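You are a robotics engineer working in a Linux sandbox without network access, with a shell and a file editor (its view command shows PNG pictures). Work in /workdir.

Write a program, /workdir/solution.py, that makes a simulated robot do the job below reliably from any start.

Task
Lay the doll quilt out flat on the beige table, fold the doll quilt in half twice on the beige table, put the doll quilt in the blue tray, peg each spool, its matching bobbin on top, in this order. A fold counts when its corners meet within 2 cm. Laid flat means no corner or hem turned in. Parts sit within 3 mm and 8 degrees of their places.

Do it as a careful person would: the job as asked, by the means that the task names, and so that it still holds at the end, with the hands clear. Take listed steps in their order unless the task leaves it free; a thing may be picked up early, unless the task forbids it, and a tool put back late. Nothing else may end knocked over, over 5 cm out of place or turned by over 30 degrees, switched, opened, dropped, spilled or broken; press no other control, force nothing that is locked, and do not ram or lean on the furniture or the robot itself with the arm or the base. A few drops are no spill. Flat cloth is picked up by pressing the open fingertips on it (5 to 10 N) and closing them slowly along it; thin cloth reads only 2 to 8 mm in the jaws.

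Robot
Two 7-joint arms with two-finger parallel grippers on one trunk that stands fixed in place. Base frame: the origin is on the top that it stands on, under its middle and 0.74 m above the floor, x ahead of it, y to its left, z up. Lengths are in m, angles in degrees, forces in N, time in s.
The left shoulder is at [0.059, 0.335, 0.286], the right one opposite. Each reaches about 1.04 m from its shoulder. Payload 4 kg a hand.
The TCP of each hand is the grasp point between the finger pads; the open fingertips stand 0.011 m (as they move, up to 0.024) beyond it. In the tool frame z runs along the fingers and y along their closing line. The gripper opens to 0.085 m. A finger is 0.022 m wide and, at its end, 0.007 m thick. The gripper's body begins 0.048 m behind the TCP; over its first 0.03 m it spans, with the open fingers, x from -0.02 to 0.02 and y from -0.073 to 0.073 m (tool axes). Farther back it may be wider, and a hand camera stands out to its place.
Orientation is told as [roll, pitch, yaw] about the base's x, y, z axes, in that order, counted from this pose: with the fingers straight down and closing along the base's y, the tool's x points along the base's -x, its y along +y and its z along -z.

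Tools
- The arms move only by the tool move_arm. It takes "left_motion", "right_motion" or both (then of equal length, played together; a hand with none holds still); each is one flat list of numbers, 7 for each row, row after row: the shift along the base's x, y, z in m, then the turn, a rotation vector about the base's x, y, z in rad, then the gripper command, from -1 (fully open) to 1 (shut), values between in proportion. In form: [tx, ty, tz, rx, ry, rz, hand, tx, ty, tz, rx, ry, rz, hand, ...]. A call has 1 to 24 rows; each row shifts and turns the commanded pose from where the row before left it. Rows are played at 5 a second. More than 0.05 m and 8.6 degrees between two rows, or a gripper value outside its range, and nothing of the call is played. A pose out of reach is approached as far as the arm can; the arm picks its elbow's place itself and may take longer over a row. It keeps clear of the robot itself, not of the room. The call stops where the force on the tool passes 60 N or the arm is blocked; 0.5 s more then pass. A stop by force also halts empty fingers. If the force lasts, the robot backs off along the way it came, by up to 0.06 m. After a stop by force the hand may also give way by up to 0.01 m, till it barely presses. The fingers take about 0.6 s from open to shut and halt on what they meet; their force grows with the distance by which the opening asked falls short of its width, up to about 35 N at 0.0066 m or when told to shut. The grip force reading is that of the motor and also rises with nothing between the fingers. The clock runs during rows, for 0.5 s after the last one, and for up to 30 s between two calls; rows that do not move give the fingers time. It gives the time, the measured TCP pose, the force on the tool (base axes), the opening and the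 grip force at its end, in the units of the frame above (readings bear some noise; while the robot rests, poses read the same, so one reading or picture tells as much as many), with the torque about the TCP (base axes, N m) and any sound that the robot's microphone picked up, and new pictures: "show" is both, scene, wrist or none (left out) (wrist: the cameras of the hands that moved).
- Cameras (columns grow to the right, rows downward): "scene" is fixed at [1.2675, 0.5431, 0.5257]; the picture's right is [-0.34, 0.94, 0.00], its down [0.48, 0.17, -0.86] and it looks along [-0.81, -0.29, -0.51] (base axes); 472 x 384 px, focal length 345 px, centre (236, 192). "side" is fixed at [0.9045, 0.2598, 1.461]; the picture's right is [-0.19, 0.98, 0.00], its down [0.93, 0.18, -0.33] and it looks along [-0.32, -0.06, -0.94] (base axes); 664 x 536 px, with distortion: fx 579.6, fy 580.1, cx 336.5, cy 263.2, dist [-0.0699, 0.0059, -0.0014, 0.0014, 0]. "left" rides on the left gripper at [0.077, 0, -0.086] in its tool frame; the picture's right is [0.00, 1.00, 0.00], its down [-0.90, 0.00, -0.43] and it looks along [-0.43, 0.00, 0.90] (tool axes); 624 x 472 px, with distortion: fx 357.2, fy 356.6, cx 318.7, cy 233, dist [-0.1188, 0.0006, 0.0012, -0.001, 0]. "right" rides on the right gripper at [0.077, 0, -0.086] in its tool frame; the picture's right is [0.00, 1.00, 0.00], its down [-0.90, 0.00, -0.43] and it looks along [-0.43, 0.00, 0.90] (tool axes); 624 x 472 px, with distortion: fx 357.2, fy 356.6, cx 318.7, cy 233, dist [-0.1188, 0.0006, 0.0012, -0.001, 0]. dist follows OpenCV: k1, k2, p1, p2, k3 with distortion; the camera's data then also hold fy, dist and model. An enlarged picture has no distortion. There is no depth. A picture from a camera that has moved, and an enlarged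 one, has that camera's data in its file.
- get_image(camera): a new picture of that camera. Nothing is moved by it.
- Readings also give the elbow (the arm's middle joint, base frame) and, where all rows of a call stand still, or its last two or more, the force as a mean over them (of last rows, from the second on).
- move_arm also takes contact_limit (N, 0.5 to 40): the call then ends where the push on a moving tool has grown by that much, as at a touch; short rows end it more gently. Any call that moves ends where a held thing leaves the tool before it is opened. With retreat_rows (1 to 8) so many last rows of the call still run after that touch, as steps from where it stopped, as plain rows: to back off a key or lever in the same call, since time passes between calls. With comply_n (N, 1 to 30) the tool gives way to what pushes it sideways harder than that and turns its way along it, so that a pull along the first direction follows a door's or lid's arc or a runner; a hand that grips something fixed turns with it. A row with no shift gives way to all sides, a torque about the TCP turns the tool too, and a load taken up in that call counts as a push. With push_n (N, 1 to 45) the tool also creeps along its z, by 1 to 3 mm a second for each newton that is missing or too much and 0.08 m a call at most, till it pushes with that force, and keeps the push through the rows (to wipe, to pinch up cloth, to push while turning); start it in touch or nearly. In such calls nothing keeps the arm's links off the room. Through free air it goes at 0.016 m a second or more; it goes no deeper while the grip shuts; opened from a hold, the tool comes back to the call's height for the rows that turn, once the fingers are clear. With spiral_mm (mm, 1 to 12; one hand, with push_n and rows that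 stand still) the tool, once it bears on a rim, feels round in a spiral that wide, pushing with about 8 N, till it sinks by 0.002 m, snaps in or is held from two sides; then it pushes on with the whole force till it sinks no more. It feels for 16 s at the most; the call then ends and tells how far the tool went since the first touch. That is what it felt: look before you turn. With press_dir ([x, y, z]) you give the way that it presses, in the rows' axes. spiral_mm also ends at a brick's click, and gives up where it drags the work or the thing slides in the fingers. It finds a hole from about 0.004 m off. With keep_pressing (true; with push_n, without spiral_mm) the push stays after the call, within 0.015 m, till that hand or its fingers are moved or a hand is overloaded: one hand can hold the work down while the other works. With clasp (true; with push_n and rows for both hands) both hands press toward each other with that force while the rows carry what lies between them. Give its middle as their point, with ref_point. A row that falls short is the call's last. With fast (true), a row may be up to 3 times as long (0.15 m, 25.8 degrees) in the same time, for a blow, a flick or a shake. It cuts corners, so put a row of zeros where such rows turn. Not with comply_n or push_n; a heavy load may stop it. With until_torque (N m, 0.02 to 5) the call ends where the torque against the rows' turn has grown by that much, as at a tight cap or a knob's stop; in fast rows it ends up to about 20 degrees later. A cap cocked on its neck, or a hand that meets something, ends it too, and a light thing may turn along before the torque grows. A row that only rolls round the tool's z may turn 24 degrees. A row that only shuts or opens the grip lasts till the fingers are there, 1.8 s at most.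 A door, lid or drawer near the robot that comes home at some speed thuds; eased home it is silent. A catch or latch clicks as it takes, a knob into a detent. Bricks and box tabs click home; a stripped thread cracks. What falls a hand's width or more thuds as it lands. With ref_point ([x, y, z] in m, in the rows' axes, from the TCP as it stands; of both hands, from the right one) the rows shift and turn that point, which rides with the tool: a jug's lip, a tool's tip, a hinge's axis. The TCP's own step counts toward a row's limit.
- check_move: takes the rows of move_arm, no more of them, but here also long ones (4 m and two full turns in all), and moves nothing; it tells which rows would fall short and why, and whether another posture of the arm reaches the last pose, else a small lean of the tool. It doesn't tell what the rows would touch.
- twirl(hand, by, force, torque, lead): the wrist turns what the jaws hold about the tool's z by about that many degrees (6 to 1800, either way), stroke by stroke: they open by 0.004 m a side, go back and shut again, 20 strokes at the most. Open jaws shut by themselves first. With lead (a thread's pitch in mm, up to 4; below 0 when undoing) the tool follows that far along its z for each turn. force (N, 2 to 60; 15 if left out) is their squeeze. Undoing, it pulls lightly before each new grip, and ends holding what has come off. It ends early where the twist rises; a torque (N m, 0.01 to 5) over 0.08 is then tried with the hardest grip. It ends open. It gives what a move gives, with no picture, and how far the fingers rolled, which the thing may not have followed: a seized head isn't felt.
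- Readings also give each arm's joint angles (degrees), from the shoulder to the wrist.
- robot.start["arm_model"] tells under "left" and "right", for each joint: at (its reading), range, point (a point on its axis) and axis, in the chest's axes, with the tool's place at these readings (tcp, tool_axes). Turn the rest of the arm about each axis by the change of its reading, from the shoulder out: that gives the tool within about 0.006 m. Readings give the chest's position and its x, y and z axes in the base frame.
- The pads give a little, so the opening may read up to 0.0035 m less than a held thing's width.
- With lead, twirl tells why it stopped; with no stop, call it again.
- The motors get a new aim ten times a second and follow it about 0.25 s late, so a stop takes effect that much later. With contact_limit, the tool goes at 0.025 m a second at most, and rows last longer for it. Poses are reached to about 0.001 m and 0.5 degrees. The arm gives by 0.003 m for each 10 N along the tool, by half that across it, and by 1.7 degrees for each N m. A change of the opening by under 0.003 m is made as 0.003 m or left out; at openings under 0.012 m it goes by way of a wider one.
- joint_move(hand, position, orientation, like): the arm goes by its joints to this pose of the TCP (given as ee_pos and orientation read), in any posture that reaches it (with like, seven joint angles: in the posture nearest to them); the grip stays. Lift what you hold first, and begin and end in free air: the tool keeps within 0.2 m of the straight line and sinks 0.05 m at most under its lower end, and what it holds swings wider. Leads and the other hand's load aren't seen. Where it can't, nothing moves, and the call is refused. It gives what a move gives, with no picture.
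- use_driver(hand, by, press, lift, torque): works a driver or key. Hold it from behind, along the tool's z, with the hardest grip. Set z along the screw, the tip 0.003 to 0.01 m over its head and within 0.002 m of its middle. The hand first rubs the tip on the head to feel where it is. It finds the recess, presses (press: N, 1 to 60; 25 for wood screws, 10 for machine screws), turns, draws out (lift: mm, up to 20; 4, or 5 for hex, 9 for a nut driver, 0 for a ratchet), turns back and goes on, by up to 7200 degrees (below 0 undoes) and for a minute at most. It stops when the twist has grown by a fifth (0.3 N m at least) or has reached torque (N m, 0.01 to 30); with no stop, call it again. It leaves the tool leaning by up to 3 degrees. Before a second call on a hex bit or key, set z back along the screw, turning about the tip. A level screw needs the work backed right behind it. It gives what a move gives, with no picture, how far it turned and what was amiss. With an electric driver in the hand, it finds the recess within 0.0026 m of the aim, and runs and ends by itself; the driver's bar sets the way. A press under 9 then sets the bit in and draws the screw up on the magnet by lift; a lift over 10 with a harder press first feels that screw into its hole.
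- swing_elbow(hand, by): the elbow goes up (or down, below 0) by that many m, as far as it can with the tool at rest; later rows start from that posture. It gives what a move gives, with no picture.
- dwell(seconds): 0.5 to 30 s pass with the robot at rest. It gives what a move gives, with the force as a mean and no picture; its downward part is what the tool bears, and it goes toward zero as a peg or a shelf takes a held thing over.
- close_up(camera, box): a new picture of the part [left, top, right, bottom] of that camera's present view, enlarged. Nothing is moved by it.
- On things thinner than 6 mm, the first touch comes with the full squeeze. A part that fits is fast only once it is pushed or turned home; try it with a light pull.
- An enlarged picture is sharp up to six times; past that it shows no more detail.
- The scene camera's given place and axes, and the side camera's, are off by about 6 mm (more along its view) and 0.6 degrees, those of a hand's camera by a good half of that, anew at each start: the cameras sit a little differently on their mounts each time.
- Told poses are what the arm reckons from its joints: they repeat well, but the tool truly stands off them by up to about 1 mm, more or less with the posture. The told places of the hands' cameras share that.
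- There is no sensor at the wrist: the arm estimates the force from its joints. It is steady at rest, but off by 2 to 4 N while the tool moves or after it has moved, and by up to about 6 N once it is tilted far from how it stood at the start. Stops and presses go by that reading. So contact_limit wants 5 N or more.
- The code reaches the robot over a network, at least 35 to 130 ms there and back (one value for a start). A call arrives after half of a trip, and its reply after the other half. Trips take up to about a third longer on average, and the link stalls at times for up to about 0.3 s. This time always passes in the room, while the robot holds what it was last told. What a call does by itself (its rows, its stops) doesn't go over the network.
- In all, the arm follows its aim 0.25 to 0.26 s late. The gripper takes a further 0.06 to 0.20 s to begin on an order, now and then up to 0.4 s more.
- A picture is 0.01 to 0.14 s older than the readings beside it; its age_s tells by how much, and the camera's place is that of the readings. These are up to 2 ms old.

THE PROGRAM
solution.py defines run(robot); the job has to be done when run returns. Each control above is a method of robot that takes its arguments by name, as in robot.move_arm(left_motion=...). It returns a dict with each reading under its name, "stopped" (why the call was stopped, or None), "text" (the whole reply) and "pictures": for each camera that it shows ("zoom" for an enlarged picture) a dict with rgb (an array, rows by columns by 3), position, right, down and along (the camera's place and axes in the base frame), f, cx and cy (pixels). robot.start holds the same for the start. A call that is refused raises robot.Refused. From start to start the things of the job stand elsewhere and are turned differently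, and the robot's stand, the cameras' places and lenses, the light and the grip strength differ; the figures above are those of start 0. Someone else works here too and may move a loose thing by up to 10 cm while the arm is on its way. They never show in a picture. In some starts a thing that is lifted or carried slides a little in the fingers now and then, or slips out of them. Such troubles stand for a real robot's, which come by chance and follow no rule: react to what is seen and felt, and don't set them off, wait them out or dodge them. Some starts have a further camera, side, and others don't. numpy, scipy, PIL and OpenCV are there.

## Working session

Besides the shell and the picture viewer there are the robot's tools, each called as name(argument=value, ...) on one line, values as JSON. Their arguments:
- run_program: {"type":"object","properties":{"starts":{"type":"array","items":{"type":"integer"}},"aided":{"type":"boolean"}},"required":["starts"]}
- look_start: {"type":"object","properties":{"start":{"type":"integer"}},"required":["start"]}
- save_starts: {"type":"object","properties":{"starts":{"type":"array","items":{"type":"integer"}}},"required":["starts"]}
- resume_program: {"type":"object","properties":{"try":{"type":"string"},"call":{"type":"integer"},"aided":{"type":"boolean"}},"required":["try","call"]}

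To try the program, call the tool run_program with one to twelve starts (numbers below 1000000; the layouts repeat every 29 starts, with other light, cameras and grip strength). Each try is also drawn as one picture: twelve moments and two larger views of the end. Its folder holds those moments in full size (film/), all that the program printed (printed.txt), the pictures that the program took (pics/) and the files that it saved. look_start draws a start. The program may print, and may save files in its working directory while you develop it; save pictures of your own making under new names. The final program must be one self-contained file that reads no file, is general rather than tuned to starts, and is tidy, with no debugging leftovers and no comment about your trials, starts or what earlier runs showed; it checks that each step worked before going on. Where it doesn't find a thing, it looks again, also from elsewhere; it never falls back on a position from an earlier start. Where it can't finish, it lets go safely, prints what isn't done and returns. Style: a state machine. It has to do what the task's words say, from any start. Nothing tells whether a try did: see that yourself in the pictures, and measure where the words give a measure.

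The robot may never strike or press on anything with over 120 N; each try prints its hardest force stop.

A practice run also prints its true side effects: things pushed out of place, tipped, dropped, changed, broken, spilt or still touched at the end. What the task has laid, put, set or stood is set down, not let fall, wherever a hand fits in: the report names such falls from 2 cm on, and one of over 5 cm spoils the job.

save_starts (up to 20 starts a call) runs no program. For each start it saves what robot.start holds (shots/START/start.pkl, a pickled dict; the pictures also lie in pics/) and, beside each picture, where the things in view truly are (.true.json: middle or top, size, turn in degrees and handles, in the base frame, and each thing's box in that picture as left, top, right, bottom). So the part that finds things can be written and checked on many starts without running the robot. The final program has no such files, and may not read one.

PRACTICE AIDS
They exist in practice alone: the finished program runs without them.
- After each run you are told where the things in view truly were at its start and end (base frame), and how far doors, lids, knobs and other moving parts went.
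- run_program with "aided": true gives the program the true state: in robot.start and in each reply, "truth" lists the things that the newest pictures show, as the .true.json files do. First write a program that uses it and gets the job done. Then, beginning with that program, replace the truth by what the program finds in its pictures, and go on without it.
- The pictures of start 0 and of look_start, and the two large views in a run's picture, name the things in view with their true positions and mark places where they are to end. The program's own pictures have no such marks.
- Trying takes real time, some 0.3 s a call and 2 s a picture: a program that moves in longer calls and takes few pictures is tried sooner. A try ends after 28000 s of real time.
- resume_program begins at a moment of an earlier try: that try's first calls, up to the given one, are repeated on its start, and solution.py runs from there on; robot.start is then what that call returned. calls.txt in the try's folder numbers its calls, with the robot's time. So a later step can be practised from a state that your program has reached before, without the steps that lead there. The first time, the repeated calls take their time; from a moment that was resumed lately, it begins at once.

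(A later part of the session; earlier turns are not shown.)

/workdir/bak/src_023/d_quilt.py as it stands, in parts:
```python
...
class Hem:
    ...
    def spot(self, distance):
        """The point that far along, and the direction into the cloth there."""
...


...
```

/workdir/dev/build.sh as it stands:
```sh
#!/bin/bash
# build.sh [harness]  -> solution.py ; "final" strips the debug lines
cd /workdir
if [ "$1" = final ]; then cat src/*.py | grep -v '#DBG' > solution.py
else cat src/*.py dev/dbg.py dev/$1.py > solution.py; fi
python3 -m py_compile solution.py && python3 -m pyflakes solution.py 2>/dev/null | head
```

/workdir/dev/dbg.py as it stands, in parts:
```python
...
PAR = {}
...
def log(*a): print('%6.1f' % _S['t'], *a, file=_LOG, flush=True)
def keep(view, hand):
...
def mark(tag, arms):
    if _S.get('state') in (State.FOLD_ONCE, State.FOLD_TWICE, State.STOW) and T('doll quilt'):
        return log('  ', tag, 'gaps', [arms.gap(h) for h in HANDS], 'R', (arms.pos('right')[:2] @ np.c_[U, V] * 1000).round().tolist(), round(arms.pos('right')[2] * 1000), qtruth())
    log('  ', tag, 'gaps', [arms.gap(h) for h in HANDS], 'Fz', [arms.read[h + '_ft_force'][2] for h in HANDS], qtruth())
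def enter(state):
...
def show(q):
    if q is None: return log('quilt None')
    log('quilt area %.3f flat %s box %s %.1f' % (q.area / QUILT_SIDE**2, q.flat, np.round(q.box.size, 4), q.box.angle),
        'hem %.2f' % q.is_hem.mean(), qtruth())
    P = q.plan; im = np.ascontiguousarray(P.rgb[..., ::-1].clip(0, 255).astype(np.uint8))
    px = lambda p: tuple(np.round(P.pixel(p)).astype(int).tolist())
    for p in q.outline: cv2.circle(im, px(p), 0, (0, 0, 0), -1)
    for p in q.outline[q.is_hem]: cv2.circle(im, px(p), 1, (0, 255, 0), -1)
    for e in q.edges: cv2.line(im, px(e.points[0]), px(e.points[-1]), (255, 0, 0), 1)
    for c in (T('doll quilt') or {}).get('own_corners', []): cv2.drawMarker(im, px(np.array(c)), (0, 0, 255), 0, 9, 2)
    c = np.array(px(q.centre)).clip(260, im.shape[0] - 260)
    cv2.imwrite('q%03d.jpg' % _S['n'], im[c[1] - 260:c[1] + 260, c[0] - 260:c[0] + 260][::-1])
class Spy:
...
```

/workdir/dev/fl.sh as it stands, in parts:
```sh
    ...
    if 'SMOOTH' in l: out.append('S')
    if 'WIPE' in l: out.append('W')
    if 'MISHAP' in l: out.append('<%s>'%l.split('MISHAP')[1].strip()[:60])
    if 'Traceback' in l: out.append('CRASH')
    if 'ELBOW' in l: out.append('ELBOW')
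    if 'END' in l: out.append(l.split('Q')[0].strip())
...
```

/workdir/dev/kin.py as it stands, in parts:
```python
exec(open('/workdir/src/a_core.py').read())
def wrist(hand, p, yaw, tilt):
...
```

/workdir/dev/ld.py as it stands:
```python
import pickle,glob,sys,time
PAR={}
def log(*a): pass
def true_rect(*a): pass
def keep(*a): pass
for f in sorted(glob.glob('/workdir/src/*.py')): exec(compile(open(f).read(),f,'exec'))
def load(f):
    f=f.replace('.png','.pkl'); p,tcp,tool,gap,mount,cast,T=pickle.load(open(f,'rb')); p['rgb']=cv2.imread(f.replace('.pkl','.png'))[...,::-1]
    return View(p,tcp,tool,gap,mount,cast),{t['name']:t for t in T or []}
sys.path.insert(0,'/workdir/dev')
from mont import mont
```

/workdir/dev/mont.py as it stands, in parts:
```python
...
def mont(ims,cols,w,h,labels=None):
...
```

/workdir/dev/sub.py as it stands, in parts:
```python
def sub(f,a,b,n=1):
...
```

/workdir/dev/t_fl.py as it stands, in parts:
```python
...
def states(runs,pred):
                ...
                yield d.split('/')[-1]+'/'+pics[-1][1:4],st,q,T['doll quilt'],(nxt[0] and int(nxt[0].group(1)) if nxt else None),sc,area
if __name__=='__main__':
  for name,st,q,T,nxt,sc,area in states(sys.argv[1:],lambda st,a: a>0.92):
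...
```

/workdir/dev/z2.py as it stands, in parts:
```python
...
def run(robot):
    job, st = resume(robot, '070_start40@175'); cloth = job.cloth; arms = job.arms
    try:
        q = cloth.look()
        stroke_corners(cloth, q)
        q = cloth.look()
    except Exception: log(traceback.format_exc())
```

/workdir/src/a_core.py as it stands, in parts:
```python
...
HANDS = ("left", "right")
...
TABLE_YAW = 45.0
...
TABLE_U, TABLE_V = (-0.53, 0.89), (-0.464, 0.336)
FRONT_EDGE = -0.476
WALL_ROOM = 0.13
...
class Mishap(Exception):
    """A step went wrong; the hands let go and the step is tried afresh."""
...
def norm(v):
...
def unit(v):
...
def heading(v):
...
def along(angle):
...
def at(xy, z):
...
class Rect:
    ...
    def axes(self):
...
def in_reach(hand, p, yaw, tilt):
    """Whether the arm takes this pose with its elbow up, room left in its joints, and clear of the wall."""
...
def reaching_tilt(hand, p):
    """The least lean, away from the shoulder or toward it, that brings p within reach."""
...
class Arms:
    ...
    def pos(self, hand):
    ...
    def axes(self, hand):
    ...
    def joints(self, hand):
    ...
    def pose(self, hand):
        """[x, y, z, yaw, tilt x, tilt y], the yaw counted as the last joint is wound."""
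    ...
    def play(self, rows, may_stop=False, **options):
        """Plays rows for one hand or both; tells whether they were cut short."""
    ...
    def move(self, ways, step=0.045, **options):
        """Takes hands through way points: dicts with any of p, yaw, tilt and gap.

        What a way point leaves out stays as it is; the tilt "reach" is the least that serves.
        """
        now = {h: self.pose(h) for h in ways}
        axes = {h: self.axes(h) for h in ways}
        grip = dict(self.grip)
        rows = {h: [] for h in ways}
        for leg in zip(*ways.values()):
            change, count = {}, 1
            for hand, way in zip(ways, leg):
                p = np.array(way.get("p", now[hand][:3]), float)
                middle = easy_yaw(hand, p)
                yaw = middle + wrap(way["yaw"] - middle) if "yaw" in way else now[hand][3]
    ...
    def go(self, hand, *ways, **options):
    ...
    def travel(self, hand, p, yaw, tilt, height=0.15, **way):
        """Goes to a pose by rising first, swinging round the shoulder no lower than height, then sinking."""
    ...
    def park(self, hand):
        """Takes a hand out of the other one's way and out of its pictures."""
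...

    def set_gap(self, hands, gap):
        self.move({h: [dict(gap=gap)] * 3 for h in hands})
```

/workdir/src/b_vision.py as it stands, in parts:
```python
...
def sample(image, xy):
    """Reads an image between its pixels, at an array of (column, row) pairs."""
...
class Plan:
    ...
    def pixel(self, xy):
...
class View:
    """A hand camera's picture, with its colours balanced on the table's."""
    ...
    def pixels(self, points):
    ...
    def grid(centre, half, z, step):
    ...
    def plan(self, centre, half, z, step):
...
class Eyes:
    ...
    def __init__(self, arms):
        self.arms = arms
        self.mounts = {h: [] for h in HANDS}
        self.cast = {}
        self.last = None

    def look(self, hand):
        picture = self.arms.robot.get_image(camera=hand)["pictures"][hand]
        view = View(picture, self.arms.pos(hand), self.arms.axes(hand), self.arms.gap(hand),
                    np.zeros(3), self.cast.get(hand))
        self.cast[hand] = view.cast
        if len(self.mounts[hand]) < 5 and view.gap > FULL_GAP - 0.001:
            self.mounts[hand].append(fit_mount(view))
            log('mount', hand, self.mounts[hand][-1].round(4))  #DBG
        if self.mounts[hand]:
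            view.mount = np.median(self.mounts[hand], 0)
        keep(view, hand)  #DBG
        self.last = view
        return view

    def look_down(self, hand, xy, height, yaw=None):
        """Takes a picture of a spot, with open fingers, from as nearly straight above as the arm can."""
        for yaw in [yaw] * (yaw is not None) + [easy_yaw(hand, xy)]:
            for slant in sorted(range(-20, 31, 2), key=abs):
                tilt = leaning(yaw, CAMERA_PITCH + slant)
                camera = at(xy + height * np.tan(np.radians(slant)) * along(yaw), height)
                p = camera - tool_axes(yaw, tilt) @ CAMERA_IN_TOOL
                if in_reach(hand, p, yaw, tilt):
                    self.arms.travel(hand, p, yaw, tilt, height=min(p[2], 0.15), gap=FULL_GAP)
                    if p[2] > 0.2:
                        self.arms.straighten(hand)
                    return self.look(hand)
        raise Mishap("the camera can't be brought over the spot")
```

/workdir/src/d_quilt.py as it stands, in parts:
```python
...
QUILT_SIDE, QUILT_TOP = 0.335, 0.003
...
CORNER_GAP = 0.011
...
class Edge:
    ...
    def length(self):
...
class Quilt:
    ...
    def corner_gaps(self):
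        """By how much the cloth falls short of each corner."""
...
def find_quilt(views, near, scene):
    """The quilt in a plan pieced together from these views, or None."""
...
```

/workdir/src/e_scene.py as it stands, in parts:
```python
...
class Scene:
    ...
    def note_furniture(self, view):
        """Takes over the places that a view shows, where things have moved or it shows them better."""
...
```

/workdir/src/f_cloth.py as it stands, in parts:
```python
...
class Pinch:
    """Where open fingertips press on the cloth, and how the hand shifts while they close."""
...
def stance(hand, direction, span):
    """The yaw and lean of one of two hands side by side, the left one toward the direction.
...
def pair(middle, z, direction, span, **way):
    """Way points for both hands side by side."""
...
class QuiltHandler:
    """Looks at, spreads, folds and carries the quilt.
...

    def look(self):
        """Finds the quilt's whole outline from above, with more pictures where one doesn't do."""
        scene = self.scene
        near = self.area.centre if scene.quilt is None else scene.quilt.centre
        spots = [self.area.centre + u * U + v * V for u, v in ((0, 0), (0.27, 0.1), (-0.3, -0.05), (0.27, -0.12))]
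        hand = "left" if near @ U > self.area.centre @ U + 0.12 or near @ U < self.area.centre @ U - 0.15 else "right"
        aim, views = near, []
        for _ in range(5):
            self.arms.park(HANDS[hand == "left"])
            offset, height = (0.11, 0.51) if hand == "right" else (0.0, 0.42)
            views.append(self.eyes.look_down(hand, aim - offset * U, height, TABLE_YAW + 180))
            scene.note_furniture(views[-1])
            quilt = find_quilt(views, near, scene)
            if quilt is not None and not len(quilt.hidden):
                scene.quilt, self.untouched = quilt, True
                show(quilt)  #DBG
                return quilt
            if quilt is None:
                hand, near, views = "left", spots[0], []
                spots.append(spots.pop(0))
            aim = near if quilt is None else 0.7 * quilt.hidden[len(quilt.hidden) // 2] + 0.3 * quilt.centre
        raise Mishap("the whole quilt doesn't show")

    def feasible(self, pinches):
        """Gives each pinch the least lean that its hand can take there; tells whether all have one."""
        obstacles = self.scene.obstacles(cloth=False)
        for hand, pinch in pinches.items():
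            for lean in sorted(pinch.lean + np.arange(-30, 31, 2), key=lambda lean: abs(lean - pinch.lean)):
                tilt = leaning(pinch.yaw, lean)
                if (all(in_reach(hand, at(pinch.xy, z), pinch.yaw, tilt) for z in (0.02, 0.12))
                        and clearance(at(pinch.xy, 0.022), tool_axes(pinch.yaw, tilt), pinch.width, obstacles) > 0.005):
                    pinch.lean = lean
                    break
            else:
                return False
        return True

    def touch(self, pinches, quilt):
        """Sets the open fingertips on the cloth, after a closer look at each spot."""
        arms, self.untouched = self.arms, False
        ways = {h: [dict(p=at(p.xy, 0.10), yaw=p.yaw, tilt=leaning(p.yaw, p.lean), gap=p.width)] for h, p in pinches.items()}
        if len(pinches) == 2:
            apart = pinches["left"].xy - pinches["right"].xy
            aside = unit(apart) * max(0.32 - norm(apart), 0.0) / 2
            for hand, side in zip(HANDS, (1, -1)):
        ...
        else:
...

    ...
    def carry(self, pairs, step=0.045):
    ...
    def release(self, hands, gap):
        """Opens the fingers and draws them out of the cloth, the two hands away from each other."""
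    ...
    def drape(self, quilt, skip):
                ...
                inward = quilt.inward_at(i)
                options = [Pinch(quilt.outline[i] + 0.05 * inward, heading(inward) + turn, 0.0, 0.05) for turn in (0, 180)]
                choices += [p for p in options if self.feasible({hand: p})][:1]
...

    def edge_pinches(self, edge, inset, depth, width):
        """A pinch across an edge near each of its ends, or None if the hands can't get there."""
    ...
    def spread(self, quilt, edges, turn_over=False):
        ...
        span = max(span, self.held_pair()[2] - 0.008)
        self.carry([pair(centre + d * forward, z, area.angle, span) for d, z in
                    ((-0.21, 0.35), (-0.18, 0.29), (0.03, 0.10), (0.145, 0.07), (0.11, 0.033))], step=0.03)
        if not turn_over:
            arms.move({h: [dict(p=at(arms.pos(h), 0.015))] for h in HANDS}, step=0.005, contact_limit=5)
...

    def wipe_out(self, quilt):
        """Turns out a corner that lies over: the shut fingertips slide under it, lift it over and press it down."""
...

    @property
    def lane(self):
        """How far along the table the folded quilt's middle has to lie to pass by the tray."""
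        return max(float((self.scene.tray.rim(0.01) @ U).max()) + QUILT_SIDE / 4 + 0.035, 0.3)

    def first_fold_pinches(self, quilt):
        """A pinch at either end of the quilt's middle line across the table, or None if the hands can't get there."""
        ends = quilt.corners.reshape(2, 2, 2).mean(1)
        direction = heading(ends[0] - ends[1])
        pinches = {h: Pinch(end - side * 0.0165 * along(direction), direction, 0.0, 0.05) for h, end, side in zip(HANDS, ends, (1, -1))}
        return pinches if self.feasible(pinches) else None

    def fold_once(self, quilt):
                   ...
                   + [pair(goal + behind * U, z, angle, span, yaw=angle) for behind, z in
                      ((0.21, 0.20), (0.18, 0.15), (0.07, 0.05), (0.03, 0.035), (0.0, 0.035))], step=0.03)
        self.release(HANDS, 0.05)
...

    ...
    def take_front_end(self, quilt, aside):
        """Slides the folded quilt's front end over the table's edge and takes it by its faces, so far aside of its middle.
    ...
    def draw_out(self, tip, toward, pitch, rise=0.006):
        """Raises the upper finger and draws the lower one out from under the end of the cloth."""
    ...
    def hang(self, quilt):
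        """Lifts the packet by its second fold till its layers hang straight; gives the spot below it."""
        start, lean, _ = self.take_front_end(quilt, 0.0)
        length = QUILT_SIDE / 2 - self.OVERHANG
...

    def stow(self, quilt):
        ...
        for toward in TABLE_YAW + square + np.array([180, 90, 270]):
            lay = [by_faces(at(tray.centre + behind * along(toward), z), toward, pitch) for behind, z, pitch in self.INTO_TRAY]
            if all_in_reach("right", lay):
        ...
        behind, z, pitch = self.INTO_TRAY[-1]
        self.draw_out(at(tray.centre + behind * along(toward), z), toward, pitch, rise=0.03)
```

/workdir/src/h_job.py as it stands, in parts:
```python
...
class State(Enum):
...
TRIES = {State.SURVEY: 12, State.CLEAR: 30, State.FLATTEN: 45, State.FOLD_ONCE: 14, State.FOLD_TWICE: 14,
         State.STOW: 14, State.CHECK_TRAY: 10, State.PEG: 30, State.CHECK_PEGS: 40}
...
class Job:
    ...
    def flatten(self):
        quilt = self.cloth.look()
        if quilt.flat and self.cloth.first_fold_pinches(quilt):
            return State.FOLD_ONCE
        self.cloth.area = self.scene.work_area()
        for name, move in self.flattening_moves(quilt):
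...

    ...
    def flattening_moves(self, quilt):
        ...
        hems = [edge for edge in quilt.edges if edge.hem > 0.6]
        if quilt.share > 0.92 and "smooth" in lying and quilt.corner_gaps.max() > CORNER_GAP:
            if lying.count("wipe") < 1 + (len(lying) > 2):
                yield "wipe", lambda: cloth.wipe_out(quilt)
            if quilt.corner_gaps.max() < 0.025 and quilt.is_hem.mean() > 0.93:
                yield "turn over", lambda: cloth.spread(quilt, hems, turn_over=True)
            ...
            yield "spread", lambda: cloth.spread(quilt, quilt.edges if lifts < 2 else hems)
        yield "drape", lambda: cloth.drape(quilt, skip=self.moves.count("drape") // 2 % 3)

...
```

```bash
cd /workdir && grep -n "close_up\|zoom" src/*.py; cat dev/sub.py; python3 - <<'E'
import json,glob
f=glob.glob('/workdir/runs/073_*/pics/*zoom*.json')[:1]; print(f, open(f[0]).read() if f else '')
E
cat > /tmp/t.py <<'E'
import sys; sys.argv=['x']
exec(open('/workdir/dev/t_fl.py').read().split("if __name__")[0])
class A: pass
for name,st,q,T,nxt,sc,area in states(['070_start35','070_start40','070_start38'],lambda st,a: a>0.8 and st=='FLATTEN'):
    h=QuiltHandler(None,None,sc); h.area=Rect(**area)
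    print(name,round(q.share,2),[(round(e.length,2),round(e.hem,2),round(heading(e.inward)-45),(lambda p:p and [round(float(x.lean)) for x in p.values()])(h.edge_pinches(e,0.024,0.034,0.05))) for e in q.edges if e.hem>0.8])
E
python3 /tmp/t.py
```

```text
def sub(f,a,b,n=1):
    f='/workdir/src/'+f if '/' not in f else f
    s=open(f).read(); assert a in s,(f,a); open(f,'w').write(s.replace(a,b) if n==0 else s.replace(a,b,n))
['/workdir/runs/073_start23/pics/139_zoom.json'] {"position": [1.037, 0.8744, 0.4211], "right": [-0.7256, 0.6881, 0.0], "down": [0.2249, 0.2372, -0.9451], "along": [-0.6503, -0.6857, -0.3269], "f": 1810.0, "cx": 538.3, "cy": 135.4, "age_s": 0.033}
070_start35/029 0.87 [(0.27, np.float64(1.0), 88, [0, 0]), (0.32, np.float64(1.0), -180, None), (0.29, np.float64(1.0), -92, [0, 0]), (0.3, np.float64(0.99), 86, [0, 0])]
070_start35/032 0.89 [(0.27, np.float64(1.0), 88, [0, 0]), (0.33, np.float64(1.0), -180, None), (0.3, np.float64(1.0), -91, [0, 0]), (0.31, np.float64(0.97), 86, [0, 0])]
070_start35/035 0.88 [(0.27, np.float64(1.0), 89, [0, 0]), (0.33, np.float64(1.0), -179, None), (0.3, np.float64(1.0), -91, [0, 0]), (0.31, np.float64(0.99), 87, [0, 0])]
070_start35/038 0.82 [(0.3, np.float64(1.0), 89, [0, 0]), (0.28, np.float64(1.0), -181, None), (0.29, np.float64(1.0), -87, [0, 0]), (0.3, np.float64(1.0), -178, None)]
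070_start35/042 0.87 [(0.27, np.float64(0.96), 89, [0, 0]), (0.33, np.float64(1.0), -181, None), (0.29, np.float64(1.0), -92, [0, 0])]
070_start35/045 0.8 [(0.3, np.float64(0.99), 95, [0, 0]), (0.28, np.float64(1.0), -174, None), (0.29, np.float64(1.0), -87, [0, 0]), (0.3, np.float64(0.99), 97, [0, 0]), (0.29, np.float64(1.0), -176, None)]
070_start35/048 0.88 [(0.31, np.float64(1.0), 88, [0, 0]), (0.33, np.float64(1.0), -179, None), (0.3, np.float64(1.0), -90, [0, 0])]
070_start40/021 0.84 [(0.3, np.float64(1.0), 96, [0, 0]), (0.28, np.float64(0.84), -177, None), (0.28, np.float64(1.0), 4, None), (0.33, np.float64(1.0), 94, [0, 0])]
070_start40/024 0.91 [(0.28, np.float64(1.0), 90, [0, 0]), (0.26, np.float64(1.0), -182, None), (0.3, np.float64(1.0), -3, None), (0.32, np.float64(1.0), 88, [0, 0]), (0.29, np.float64(0.9), -180, None), (0.32, np.float64(1.0), -2, None)]
070_start40/027 0.94 [(0.22, np.float64(1.0), 91, None), (0.25, np.float64(0.96), -182, None), (0.32, np.float64(1.0), -1, None), (0.31, np.float64(1.0), 90, [0, 0]), (0.28, np.float64(0.85), -180, None), (0.33, np.float64(1.0), 88, [0, 0])]
070_start40/028 0.93 [(0.23, np.float64(1.0), 89, [-4, 4]), (0.26, np.float64(0.86), -185, None), (0.23, np.float64(1.0), -91, None), (0.31, np.float64(1.0), -2, None), (0.32, np.float64(1.0), 87, [0, 0])]
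070_start40/029 0.87 [(0.22, np.float64(0.96), -94, None), (0.31, np.float64(1.0), -5, [2, 0]), (0.29, np.float64(1.0), 84, [0, 0])]
070_start40/032 0.84 [(0.29, np.float64(0.89), 93, [0, 0]), (0.24, np.float64(0.91), -185, None), (0.23, np.float64(1.0), -93, None), (0.31, np.float64(0.89), 91, [0, 0]), (0.27, np.float64(0.92), -187, None), (0.33, np.float64(1.0), -95, [0, 0]), (0.31, np.float64(1.0), -1, None)]
070_start40/035 0.97 [(0.32, np.float64(1.0), 90, [0, 0]), (0.32, np.float64(1.0), -181, None), (0.29, np.float64(1.0), -89, [0, 0]), (0.33, np.float64(1.0), -91, [0, 0]), (0.33, np.float64(1.0), 2, None)]
070_start38/022 0.86 [(0.33, np.float64(1.0), -90, [0, 0]), (0.29, np.float64(1.0), -1, None), (0.29, np.float64(1.0), -184, None)]
070_start38/032 0.88 [(0.33, np.float64(1.0), 88, [0, 0]), (0.3, np.float64(1.0), -181, None), (0.33, np.float64(1.0), -91, [0, 0]), (0.29, np.float64(1.0), 0, None)]
070_start38/036 0.99 [(0.32, np.float64(1.0), 90, [0, 0]), (0.27, np.float64(1.0), -180, None), (0.33, np.float64(1.0), -90, [0, 0]), (0.33, np.float64(1.0), 0, None), (0.33, np.float64(1.0), -182, None)]
```

```bash
cd /workdir && cat > /tmp/e.py <<'E'
exec(open('dev/sub.py').read())
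# --- arms: elbow guard
sub('a_core.py','''        now = {h: self.pose(h) for h in ways}
''','''        if "left" in ways:
            self.mind_wall()
        now = {h: self.pose(h) for h in ways}
''')
sub('a_core.py','''    def set_gap(self''','''    def mind_wall(self):
        """Swings the left elbow up, the hand at rest, where it has strayed toward the wall."""
        if self.joints("left")[2] < -30 and np.array(self.read["left_elbow"][:2]) @ V > TABLE_V[1] - 1.5 * WALL_ROOM:
            before = self.joints("left"), self.pos("left"), self.read["left_elbow"]  #DBG
            with suppress(self.robot.Refused):
                self.read = self.robot.swing_elbow(hand="left", by=0.2)
            log('SWING', before[0], self.joints("left"), (self.pos("left") - before[1]).round(4), before[2], self.read["left_elbow"])  #DBG

    def set_gap(self''')
# --- zoom
sub('b_vision.py','''    def look_down(self''','''    def enlarge(self, point, half):
        """An enlarged part of the last picture, so far round a point."""
        view = self.last
        middle, reach = view.pixels(point), half * view.focal[0] / norm(point - view.origin)
        box = np.clip([middle - reach, middle + reach], 0, view.rgb.shape[1::-1]).astype(int)
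        picture = self.arms.robot.close_up(camera=self.last_hand, box=box.ravel().tolist())["pictures"]["zoom"]
        view = View(picture, view.tcp, view.tool, view.gap, view.mount, view.cast)
        keep(view, 'zoom')  #DBG
        return view

    def look_down(self''')
sub('b_vision.py','        self.last = None\n','        self.last = self.last_hand = None\n')
sub('b_vision.py','        self.last = view\n','        self.last, self.last_hand = view, hand\n')
# --- quilt
sub('d_quilt.py','''    @property
    def spread_out(self):
        """Whether all four hems lie out at their full length."""
        sides = np.linalg.norm(self.corners - np.roll(self.corners, 1, 0), axis=1)
        return bool(sides.min() > QUILT_SIDE - 0.013 and self.is_hem.mean() > 0.93 and self.share > 0.945)

    @property
    def flat(self):
        return self.spread_out and self.corner_gaps.max() < CORNER_GAP
''','''    def turned_up(self, index):
        """Whether the binding of a missing corner shows on top of the cloth."""
        corner, gap = self.corners[index], self.corner_gaps[index]
        line = corner + np.linspace(gap, 2.2 * gap, 20)[:, None] * unit(self.centre - corner)
        return sample(self.binding.astype(np.float32), self.plan.pixel(line)).mean() > 0.2

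    def lies_out(self, slack):
        """Whether all four hems show, with their corners, and are at most so much short of their full length."""
        sides = np.linalg.norm(self.corners - np.roll(self.corners, 1, 0), axis=1)
        return bool(sides.min() > QUILT_SIDE - slack and self.share > 1 - 3.5 * slack and self.is_hem.mean() > 0.98 - 3.5 * slack
                    and self.corner_gaps.max() < CORNER_GAP)

    @property
    def flat(self):
        return self.lies_out(0.013)
''')
f='src/f_cloth.py'
s=open(f).read()
a=s.index('    def look(self)'); b=s.index('    def feasible(self')
s=s[:a]+'''    def look(self):
        """Finds the quilt's whole outline from above, with more pictures where one doesn't do."""
        scene, middle = self.scene, self.area.centre
        near = middle if scene.quilt is None else scene.quilt.centre
        spots = [middle + u * U + v * V for u, v in ((0.27, 0.1), (-0.3, -0.05), (0.27, -0.12), (0, 0))]
        aim, views = near, []
        for _ in range(5):
            hand = "right" if -0.15 < (aim - middle) @ U < 0.12 and (aim - middle) @ V < 0.15 else "left"
            self.arms.park(HANDS[hand == "left"])
            offset, height = (0.11, 0.51) if hand == "right" else (0.0, 0.42)
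            views.append(self.eyes.look_down(hand, aim - offset * U, height, TABLE_YAW + 180))
            scene.note_furniture(views[-1])
            quilt = find_quilt(views, near, scene)
            if quilt is None:
                aim, views = spots[0], []
                near, spots = aim, spots[1:] + spots[:1]
            elif len(quilt.hidden):
                aim = 0.7 * quilt.hidden[len(quilt.hidden) // 2] + 0.3 * quilt.centre
            else:
                scene.quilt, self.untouched = quilt, True
                show(quilt)  #DBG
                return quilt
        scene.quilt = None
        for hand in HANDS:
            self.strip_off(hand)
        raise Mishap("the whole quilt doesn't show")

    def strip_off(self, hand):
        """Trails any cloth that clings to a hand over the work area, and pulls free while the other hand holds it down."""
        arms, area, other = self.arms, self.area, HANDS[hand == "left"]
        outward = area.axes[0] if hand == "left" else -area.axes[0]
        low, high = (pair(area.centre + 0.07 * outward, z, area.angle, 0.14, gap=0.02) for z in (0.04, 0.15))
        log('STRIP', hand)  #DBG
        arms.park(other)
        arms.travel(hand, at(area.centre - 0.1 * outward, 0.28), low[hand]["yaw"], (0.0, 0.0), height=0.28)
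        arms.go(hand, low[hand])
        arms.go(other, dict(high[other], p=high[other]["p"] - at(0.12 * outward, 0.0)), high[other], low[other])
        arms.go(other, dict(p=at(arms.pos(other), 0.005)), step=0.005, contact_limit=10)
        arms.go(hand, dict(p=at(arms.pos(hand)[:2] + 0.06 * outward, 0.25)), may_stop=True)
        self.release(HANDS, 0.02)

'''+s[b:]
open(f,'w').write(s)
sub(f,'''    def touch(self, pinches, quilt):
        """Sets the open fingertips on the cloth, after a closer look at each spot."""''','''    def touch(self, pinches, quilt):
        """Sets the open fingertips on the cloth, after a closer look at each spot."""''')
sub(f,'''options = [Pinch(quilt.outline[i] + 0.05 * inward, heading(inward) + turn, 0.0, 0.05) for turn in (0, 180)]''',
      '''options = [Pinch(quilt.outline[i] + 0.037 * inward, heading(inward) + turn, 0.0, 0.048, 0.024 * inward) for turn in (0, 180)]''')
sub(f,'''        self.carry([pair(centre + d * forward, z, area.angle, span) for d, z in
                    ((-0.21, 0.35), (-0.18, 0.29), (0.03, 0.10), (0.145, 0.07), (0.11, 0.033))], step=0.03)
''','''        for path in (((-0.21, 0.35), (-0.18, 0.29), (0.03, 0.10)), ((0.145, 0.07), (0.11, 0.033))):
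            self.carry([pair(centre + d * forward, z, area.angle, span) for d, z in path], step=0.03)
''')
sub(f,'''    @property
    def lane(self):''','''    def press_corners(self, quilt):
        """Presses the creases out of each corner, in a few dabs from inside toward its tip."""
        arms, (lengthwise, crosswise) = self.arms, quilt.box.axes
        for corners, out in ((quilt.corners[:2], crosswise), (quilt.corners[:1:-1], -crosswise)):
            sides = dict(zip(HANDS, (lengthwise, -lengthwise)))
            pinches = {h: Pinch(corner - 0.034 * sides[h] - 0.043 * out, *stance(h, quilt.box.angle, QUILT_SIDE), 0.03)
                       for h, corner in zip(HANDS, corners)}
            if not self.feasible(pinches):
                return False
            log('IRON')  #DBG
            self.touch(pinches, quilt)
            arms.play({h: [[0, 0, 0, 0, 0, 0, arms.grip[h]]] for h in HANDS}, push_n=8)
            for aside, ahead in ((0.023, 0.0), (0.0, 0.02)):
                dab = {h: [(0, 0, 0.012), (0, 0, 0), at(aside * sides[h] + ahead * out, 0), (0, 0, -0.012), (0, 0, 0), (0, 0, 0)] for h in HANDS}
                arms.play({h: [[*shift, 0, 0, 0, arms.grip[h]] for shift in dab[h]] for h in HANDS})
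                mark('dab', arms)  #DBG
            arms.move({h: [dict(p=at(arms.pos(h), 0.12))] for h in HANDS})
        return True

    @property
    def lane(self):''')
sub(f,"((0.21, 0.20), (0.18, 0.15), (0.07, 0.05), (0.03, 0.035), (0.0, 0.035))]","((0.31, 0.20), (0.29, 0.178), (0.21, 0.152), (0.15, 0.12), (0.07, 0.055), (0.03, 0.035), (0.0, 0.035))]")
sub(f,"start, lean, _ = self.take_front_end(quilt, 0.0)","start, lean, _ = self.take_front_end(quilt, 0.018)")
sub(f,"tray.centre + behind * along(toward), z), toward, pitch) for","tray.centre + behind * along(toward) - 0.018 * along(toward + 90), z), toward, pitch) for")
sub(f,"self.draw_out(at(tray.centre + behind * along(toward), z)","self.draw_out(at(tray.centre + behind * along(toward) - 0.018 * along(toward + 90), z)")
f='src/h_job.py'
sub(f,'''        if quilt.flat and self.cloth.first_fold_pinches(quilt):
            return State.FOLD_ONCE
        self.cloth.area''','''        if self.moves[-1:] == ["press"] and quilt.flat and self.cloth.first_fold_pinches(quilt):
            return State.FOLD_ONCE
        self.cloth.area''')
sub(f,'''        if quilt.share > 0.92 and "smooth" in lying and quilt.corner_gaps.max() > CORNER_GAP:
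            if lying.count("wipe") < 1 + (len(lying) > 2):
                yield "wipe", lambda: cloth.wipe_out(quilt)
''','''        if quilt.lies_out(0.018) and self.moves[-1:] != ["press"] and lying.count("press") < 2:
            yield "press", lambda: cloth.press_corners(quilt)
        if quilt.share > 0.92 and "smooth" in lying and quilt.corner_gaps.max() > CORNER_GAP:
            if quilt.turned_up(quilt.corner_gaps.argmax()) and lying.count("wipe") < 2:
                yield "wipe", lambda: cloth.wipe_out(quilt)
''')
sub(f,'skip=self.moves.count("drape") // 2 % 3','skip=self.moves.count("drape") // 3 % 3')
E
python3 /tmp/e.py; cat > /tmp/t.py <<'E'
import sys; sys.argv=['x']
exec(open('/workdir/dev/t_fl.py').read().split("if __name__")[0])
for name,st,q,T,nxt,sc,area in states(['053','070'],lambda st,a: a>0.92 and st=='FLATTEN'):
    h=QuiltHandler(None,None,sc); h.area=Rect(**area); k=q.corner_gaps.argmax()
    ok=[]
    for corners, out in ((q.corners[:2], q.box.axes[1]), (q.corners[:1:-1], -q.box.axes[1])):
        sides = dict(zip(HANDS, (q.box.axes[0], -q.box.axes[0])))
        P = {hh: Pinch(c - 0.034 * sides[hh] - 0.043 * out, *stance(hh, q.box.angle, QUILT_SIDE), 0.03) for hh, c in zip(HANDS, corners)}
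        ok.append(h.feasible(P) and [int(p.lean) for p in P.values()])
    print(name,round(q.share,3),'hem %.2f'%q.is_hem.mean(),q.lies_out(0.018),q.flat,round(q.corner_gaps[k]*1000),q.turned_up(k) if q.corner_gaps[k]>0.011 else '',ok)
E
python3 /tmp/t.py
```

```text
053_start0/032 0.922 hem 0.92 False False 24 False [[0, 0], [0, 0]]
053_start0/034 0.921 hem 0.92 False False 24 False [[0, 0], [0, 0]]
053_start0/038 0.961 hem 0.97 False False 19 False [[0, 0], [0, 0]]
053_start0/039 0.97 hem 0.94 False False 22 False [[0, 0], [0, 0]]
053_start0/048 0.978 hem 0.99 False False 15 False [[0, 0], [0, 0]]
053_start0/049 0.982 hem 1.00 True True 6  [[0, 0], [0, 0]]
053_start1/039 0.973 hem 0.97 False False 13 False [[0, 0], [0, 0]]
053_start1/041 0.978 hem 1.00 True True 7  [[0, 0], [0, 0]]
053_start13/020 0.952 hem 1.00 False False 2  [[0, 0], [0, 0]]
053_start13/023 0.965 hem 1.00 True True 2  [[0, 0], [0, 0]]
053_start18/015 0.978 hem 1.00 True True 3  [[0, 0], [0, 0]]
053_start18/051 0.944 hem 0.99 True False 4  [[0, 0], [0, 0]]
053_start18/054 0.96 hem 1.00 True True 3  [[0, 0], [0, 0]]
053_start23/018 0.967 hem 0.99 True True 3  [[0, 0], [0, 0]]
053_start3/033 1.005 hem 1.00 True True 4  [[0, 0], [0, 0]]
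053_start4/023 0.973 hem 0.99 True True 2  [[0, 0], [0, 0]]
053_start5/023 0.967 hem 1.00 True True 3  [[0, 0], [0, 0]]
053_start5/059 0.988 hem 1.00 True True 2  [[0, 0], [0, 0]]
053_start6/031 0.972 hem 1.00 True True 4  [[0, 0], [0, 0]]
053_start7/023 0.971 hem 0.95 True True 3  [[0, 0], [0, 0]]
053_start7/050 0.964 hem 1.00 True True 4  [[0, 0], [0, 0]]
053_start9/040 0.965 hem 1.00 True True 8  [[0, 0], [0, 0]]
053_start9/064 0.96 hem 0.98 True False 6  [[0, 0], [0, 0]]
053_start9/068 0.96 hem 0.98 True False 6  [[0, 0], [0, 0]]
053_start9/075 0.97 hem 0.98 True False 6  [[0, 0], [0, 0]]
070_start30/036 0.939 hem 1.00 False False 14 True [[0, 0], [0, 0]]
070_start30/038 0.949 hem 1.00 True False 8  [[0, 0], [0, 0]]
070_start31/022 0.981 hem 1.00 True True 3  [[0, 0], [0, 0]]
070_start32/039 0.971 hem 1.00 True True 5  [[0, 0], [0, 0]]
070_start33/038 0.957 hem 0.99 True False 5  [[0, 0], [0, 0]]
070_start33/041 0.974 hem 1.00 True True 5  [[0, 0], [0, 0]]
070_start36/032 0.989 hem 1.00 True True 6  [[0, 0], [0, 0]]
070_start37/057 0.973 hem 1.00 True True 10  [[0, 0], [0, 0]]
070_start38/036 0.985 hem 1.00 True True 7  [[0, 0], [0, 0]]
070_start39/034 0.97 hem 0.96 False False 11 False [[0, 0], [0, 0]]
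070_start39/035 0.965 hem 0.96 True True 9  [[0, 0], [0, 0]]
070_start40/027 0.941 hem 0.91 False False 15 False [[0, 0], [0, 0]]
070_start40/028 0.934 hem 0.86 False False 18 False [[0, 0], [0, 0]]
070_start40/035 0.968 hem 1.00 True True 9  [[0, 0], [0, 0]]
```

```bash
cd /workdir && cat > /tmp/t.py <<'E'
import sys; sys.argv=['x']
exec(open('/workdir/dev/t_fl.py').read().split("if __name__")[0])
ims=[];lab=[]
for name,st,q,T,nxt,sc,area in states(['053_start0','053_start1','070_start30','070_start39','070_start40'],lambda st,a: a>0.92 and st=='FLATTEN'):
    k=q.corner_gaps.argmax()
    if q.corner_gaps[k]<0.0105: continue
    px=q.plan.pixel(View.grid(q.corners[k]+0.02*unit(q.centre-q.corners[k]),0.05,0,0.0004))
    im=sample(q.plan.rgb,px)[...,::-1].clip(0,255).astype(np.uint8); b=sample(q.binding.astype(np.float32),px)>0.5
    im2=im.copy(); im2[b]=(255,0,0); ims+=[im,im2]; lab+=[name[4:],'%.0f'%(q.corner_gaps[k]*1000)]
cv2.imwrite('/tmp/m.png',mont(ims,8,220,220,lab))
E
python3 /tmp/t.py
```

```text
(no output)
```

View /tmp/m.png

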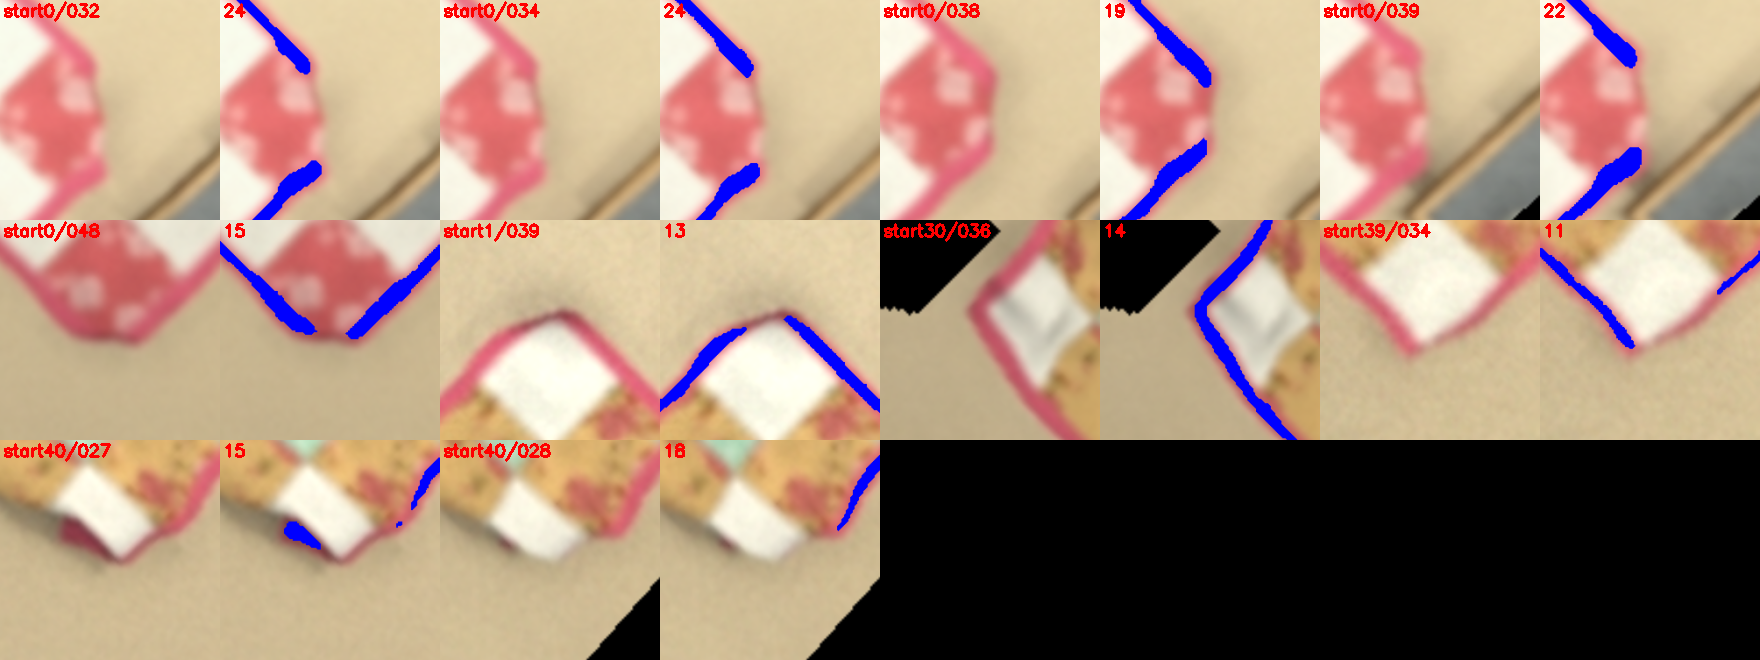

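```bash
cd /workdir && cat > /tmp/e.py <<'E'
exec(open('dev/sub.py').read())
f='src/d_quilt.py'; s=open(f).read(); a=s.index('    def turned_up'); b=s.index('    def lies_out'); open(f,'w').write(s[:a]+s[b:])
sub('h_job.py','''if quilt.turned_up(quilt.corner_gaps.argmax()) and lying.count("wipe") < 2:''','''if "wipe" not in lying:''')
sub('dev/dbg.py','''    P = q.plan; im =''','''    st = _S.get('state'); eyes = _S['job'].eyes
    ks = {State.FOLD_TWICE: (0, 3), State.STOW: (0,)}.get(st, range(4) if q.share > 0.93 and PAR.get('zoom') else ())
    C = [q.corners[k] for k in ks]
    if st is State.CHECK_TRAY and T('doll quilt'): C = [q.corners[np.linalg.norm(q.corners - corners().mean(0), axis=1).argmin()]]
    n0 = _S['n']
    for c in C if PAR.get('zoom') else []:
        try: eyes.enlarge(at(c + 0.025 * unit(q.centre - c), 0.005), 0.055)
        except Exception as e: log('zoom failed', e)
    P = q.plan; im =''')
sub('dev/dbg.py',"'q%03d.jpg' % _S['n']","'q%03d.jpg' % n0")
sub('dev/dbg.py',"""    log('  ', tag, 'gaps', [arms.gap(h) for h in HANDS], 'Fz',""","""    log('  ', tag, 'j3', [round(arms.joints(h)[2]) for h in HANDS], 'gaps', [arms.gap(h) for h in HANDS], 'Fz',""")
sub('dev/fl.sh',"    if 'WIPE' in l: out.append('W')","    if 'WIPE' in l: out.append('W')\n    if 'IRON' in l and out[-1]!='I': out.append('I')\n    if 'SWING' in l: out.append('SWING')\n    if 'STRIP' in l: out.append('STRIP')")
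E
python3 /tmp/e.py; cat > dev/r_q.py <<'E'

def run(robot):
    TRIES.update({State.FLATTEN: 17, State.FOLD_ONCE: 2, State.FOLD_TWICE: 3, State.STOW: 3})
    PAR.update(slack=0.012, noredo=1, zoom=1, stop=lambda s: s is State.PEG)
    go(robot)
E
dev/build.sh r_q; cat > /tmp/t.py <<'E'
exec(open('/workdir/dev/ld.py').read())
class FA:
    def __getattr__(s,n):
        def f(*a,**k):
            if n in('go','travel'):
                h=a[0]; ways=a[1:] if n=='go' else [dict(p=a[1],yaw=a[2],tilt=a[3])]
                for w in ways:
                    if 'yaw' in w: print(n,h,(w['p'][:2]@np.c_[U,V]).round(3),w['p'][2],in_reach(h,w['p'],w['yaw'],w['tilt']))
            return np.zeros(3)
        return f
h=QuiltHandler(FA(),None,None); h.area=Rect(0.422*U-0.182*V,45,(0.335,0.335)); h.release=lambda *a:0
for hand in HANDS: h.strip_off(hand)
for b,z in ((0.31,0.2),(0.29,0.178),(0.21,0.152)):
    for lane in (0.3,0.35):
        w=pair((lane-0.07+b)*U+(FRONT_EDGE+QUILT_SIDE/2+0.04)*V,z,heading(V),0.3,yaw=heading(V))
        print(b,lane,[(k,reaching_tilt(k,x['p']).round(),in_reach(k,x['p'],x['yaw'],reaching_tilt(k,x['p']))) for k,x in w.items()])
E
python3 /tmp/t.py
```

```text
travel left [ 0.322 -0.182] 0.28 True
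go left [ 0.562 -0.182] 0.04 True
go right [ 0.302 -0.182] 0.15 True
go right [ 0.422 -0.182] 0.15 True
go right [ 0.422 -0.182] 0.04 True
travel right [ 0.522 -0.182] 0.28 False
go right [ 0.282 -0.182] 0.04 True
go left [ 0.542 -0.182] 0.15 True
go left [ 0.422 -0.182] 0.15 True
go left [ 0.422 -0.182] 0.04 True
0.31 0.3 [('left', array([-0.,  0.]), True), ('right', array([11.,  7.]), True)]
0.31 0.35 [('left', array([-0., -0.]), True), ('right', array([18., 13.]), True)]
0.29 0.3 [('left', array([-0.,  0.]), True), ('right', array([7., 4.]), True)]
0.29 0.35 [('left', array([-0.,  0.]), True), ('right', array([14., 10.]), True)]
0.21 0.3 [('left', array([-0.,  0.]), True), ('right', array([-0., -0.]), True)]
0.21 0.35 [('left', array([-0.,  0.]), True), ('right', array([2., 1.]), True)]
```

```bash
cd /workdir && cat > /tmp/e.py <<'E'
exec(open('dev/sub.py').read())
sub('f_cloth.py','''        arms.travel(hand, at(area.centre - 0.1 * outward, 0.28), low[hand]["yaw"], (0.0, 0.0), height=0.28)
''','''        behind = at(area.centre - 0.08 * outward, 0.28)
        arms.travel(hand, behind, low[hand]["yaw"], reaching_tilt(hand, behind), height=0.28)
''')
E
python3 /tmp/e.py; dev/build.sh r_q
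```

```text
(no output)
```

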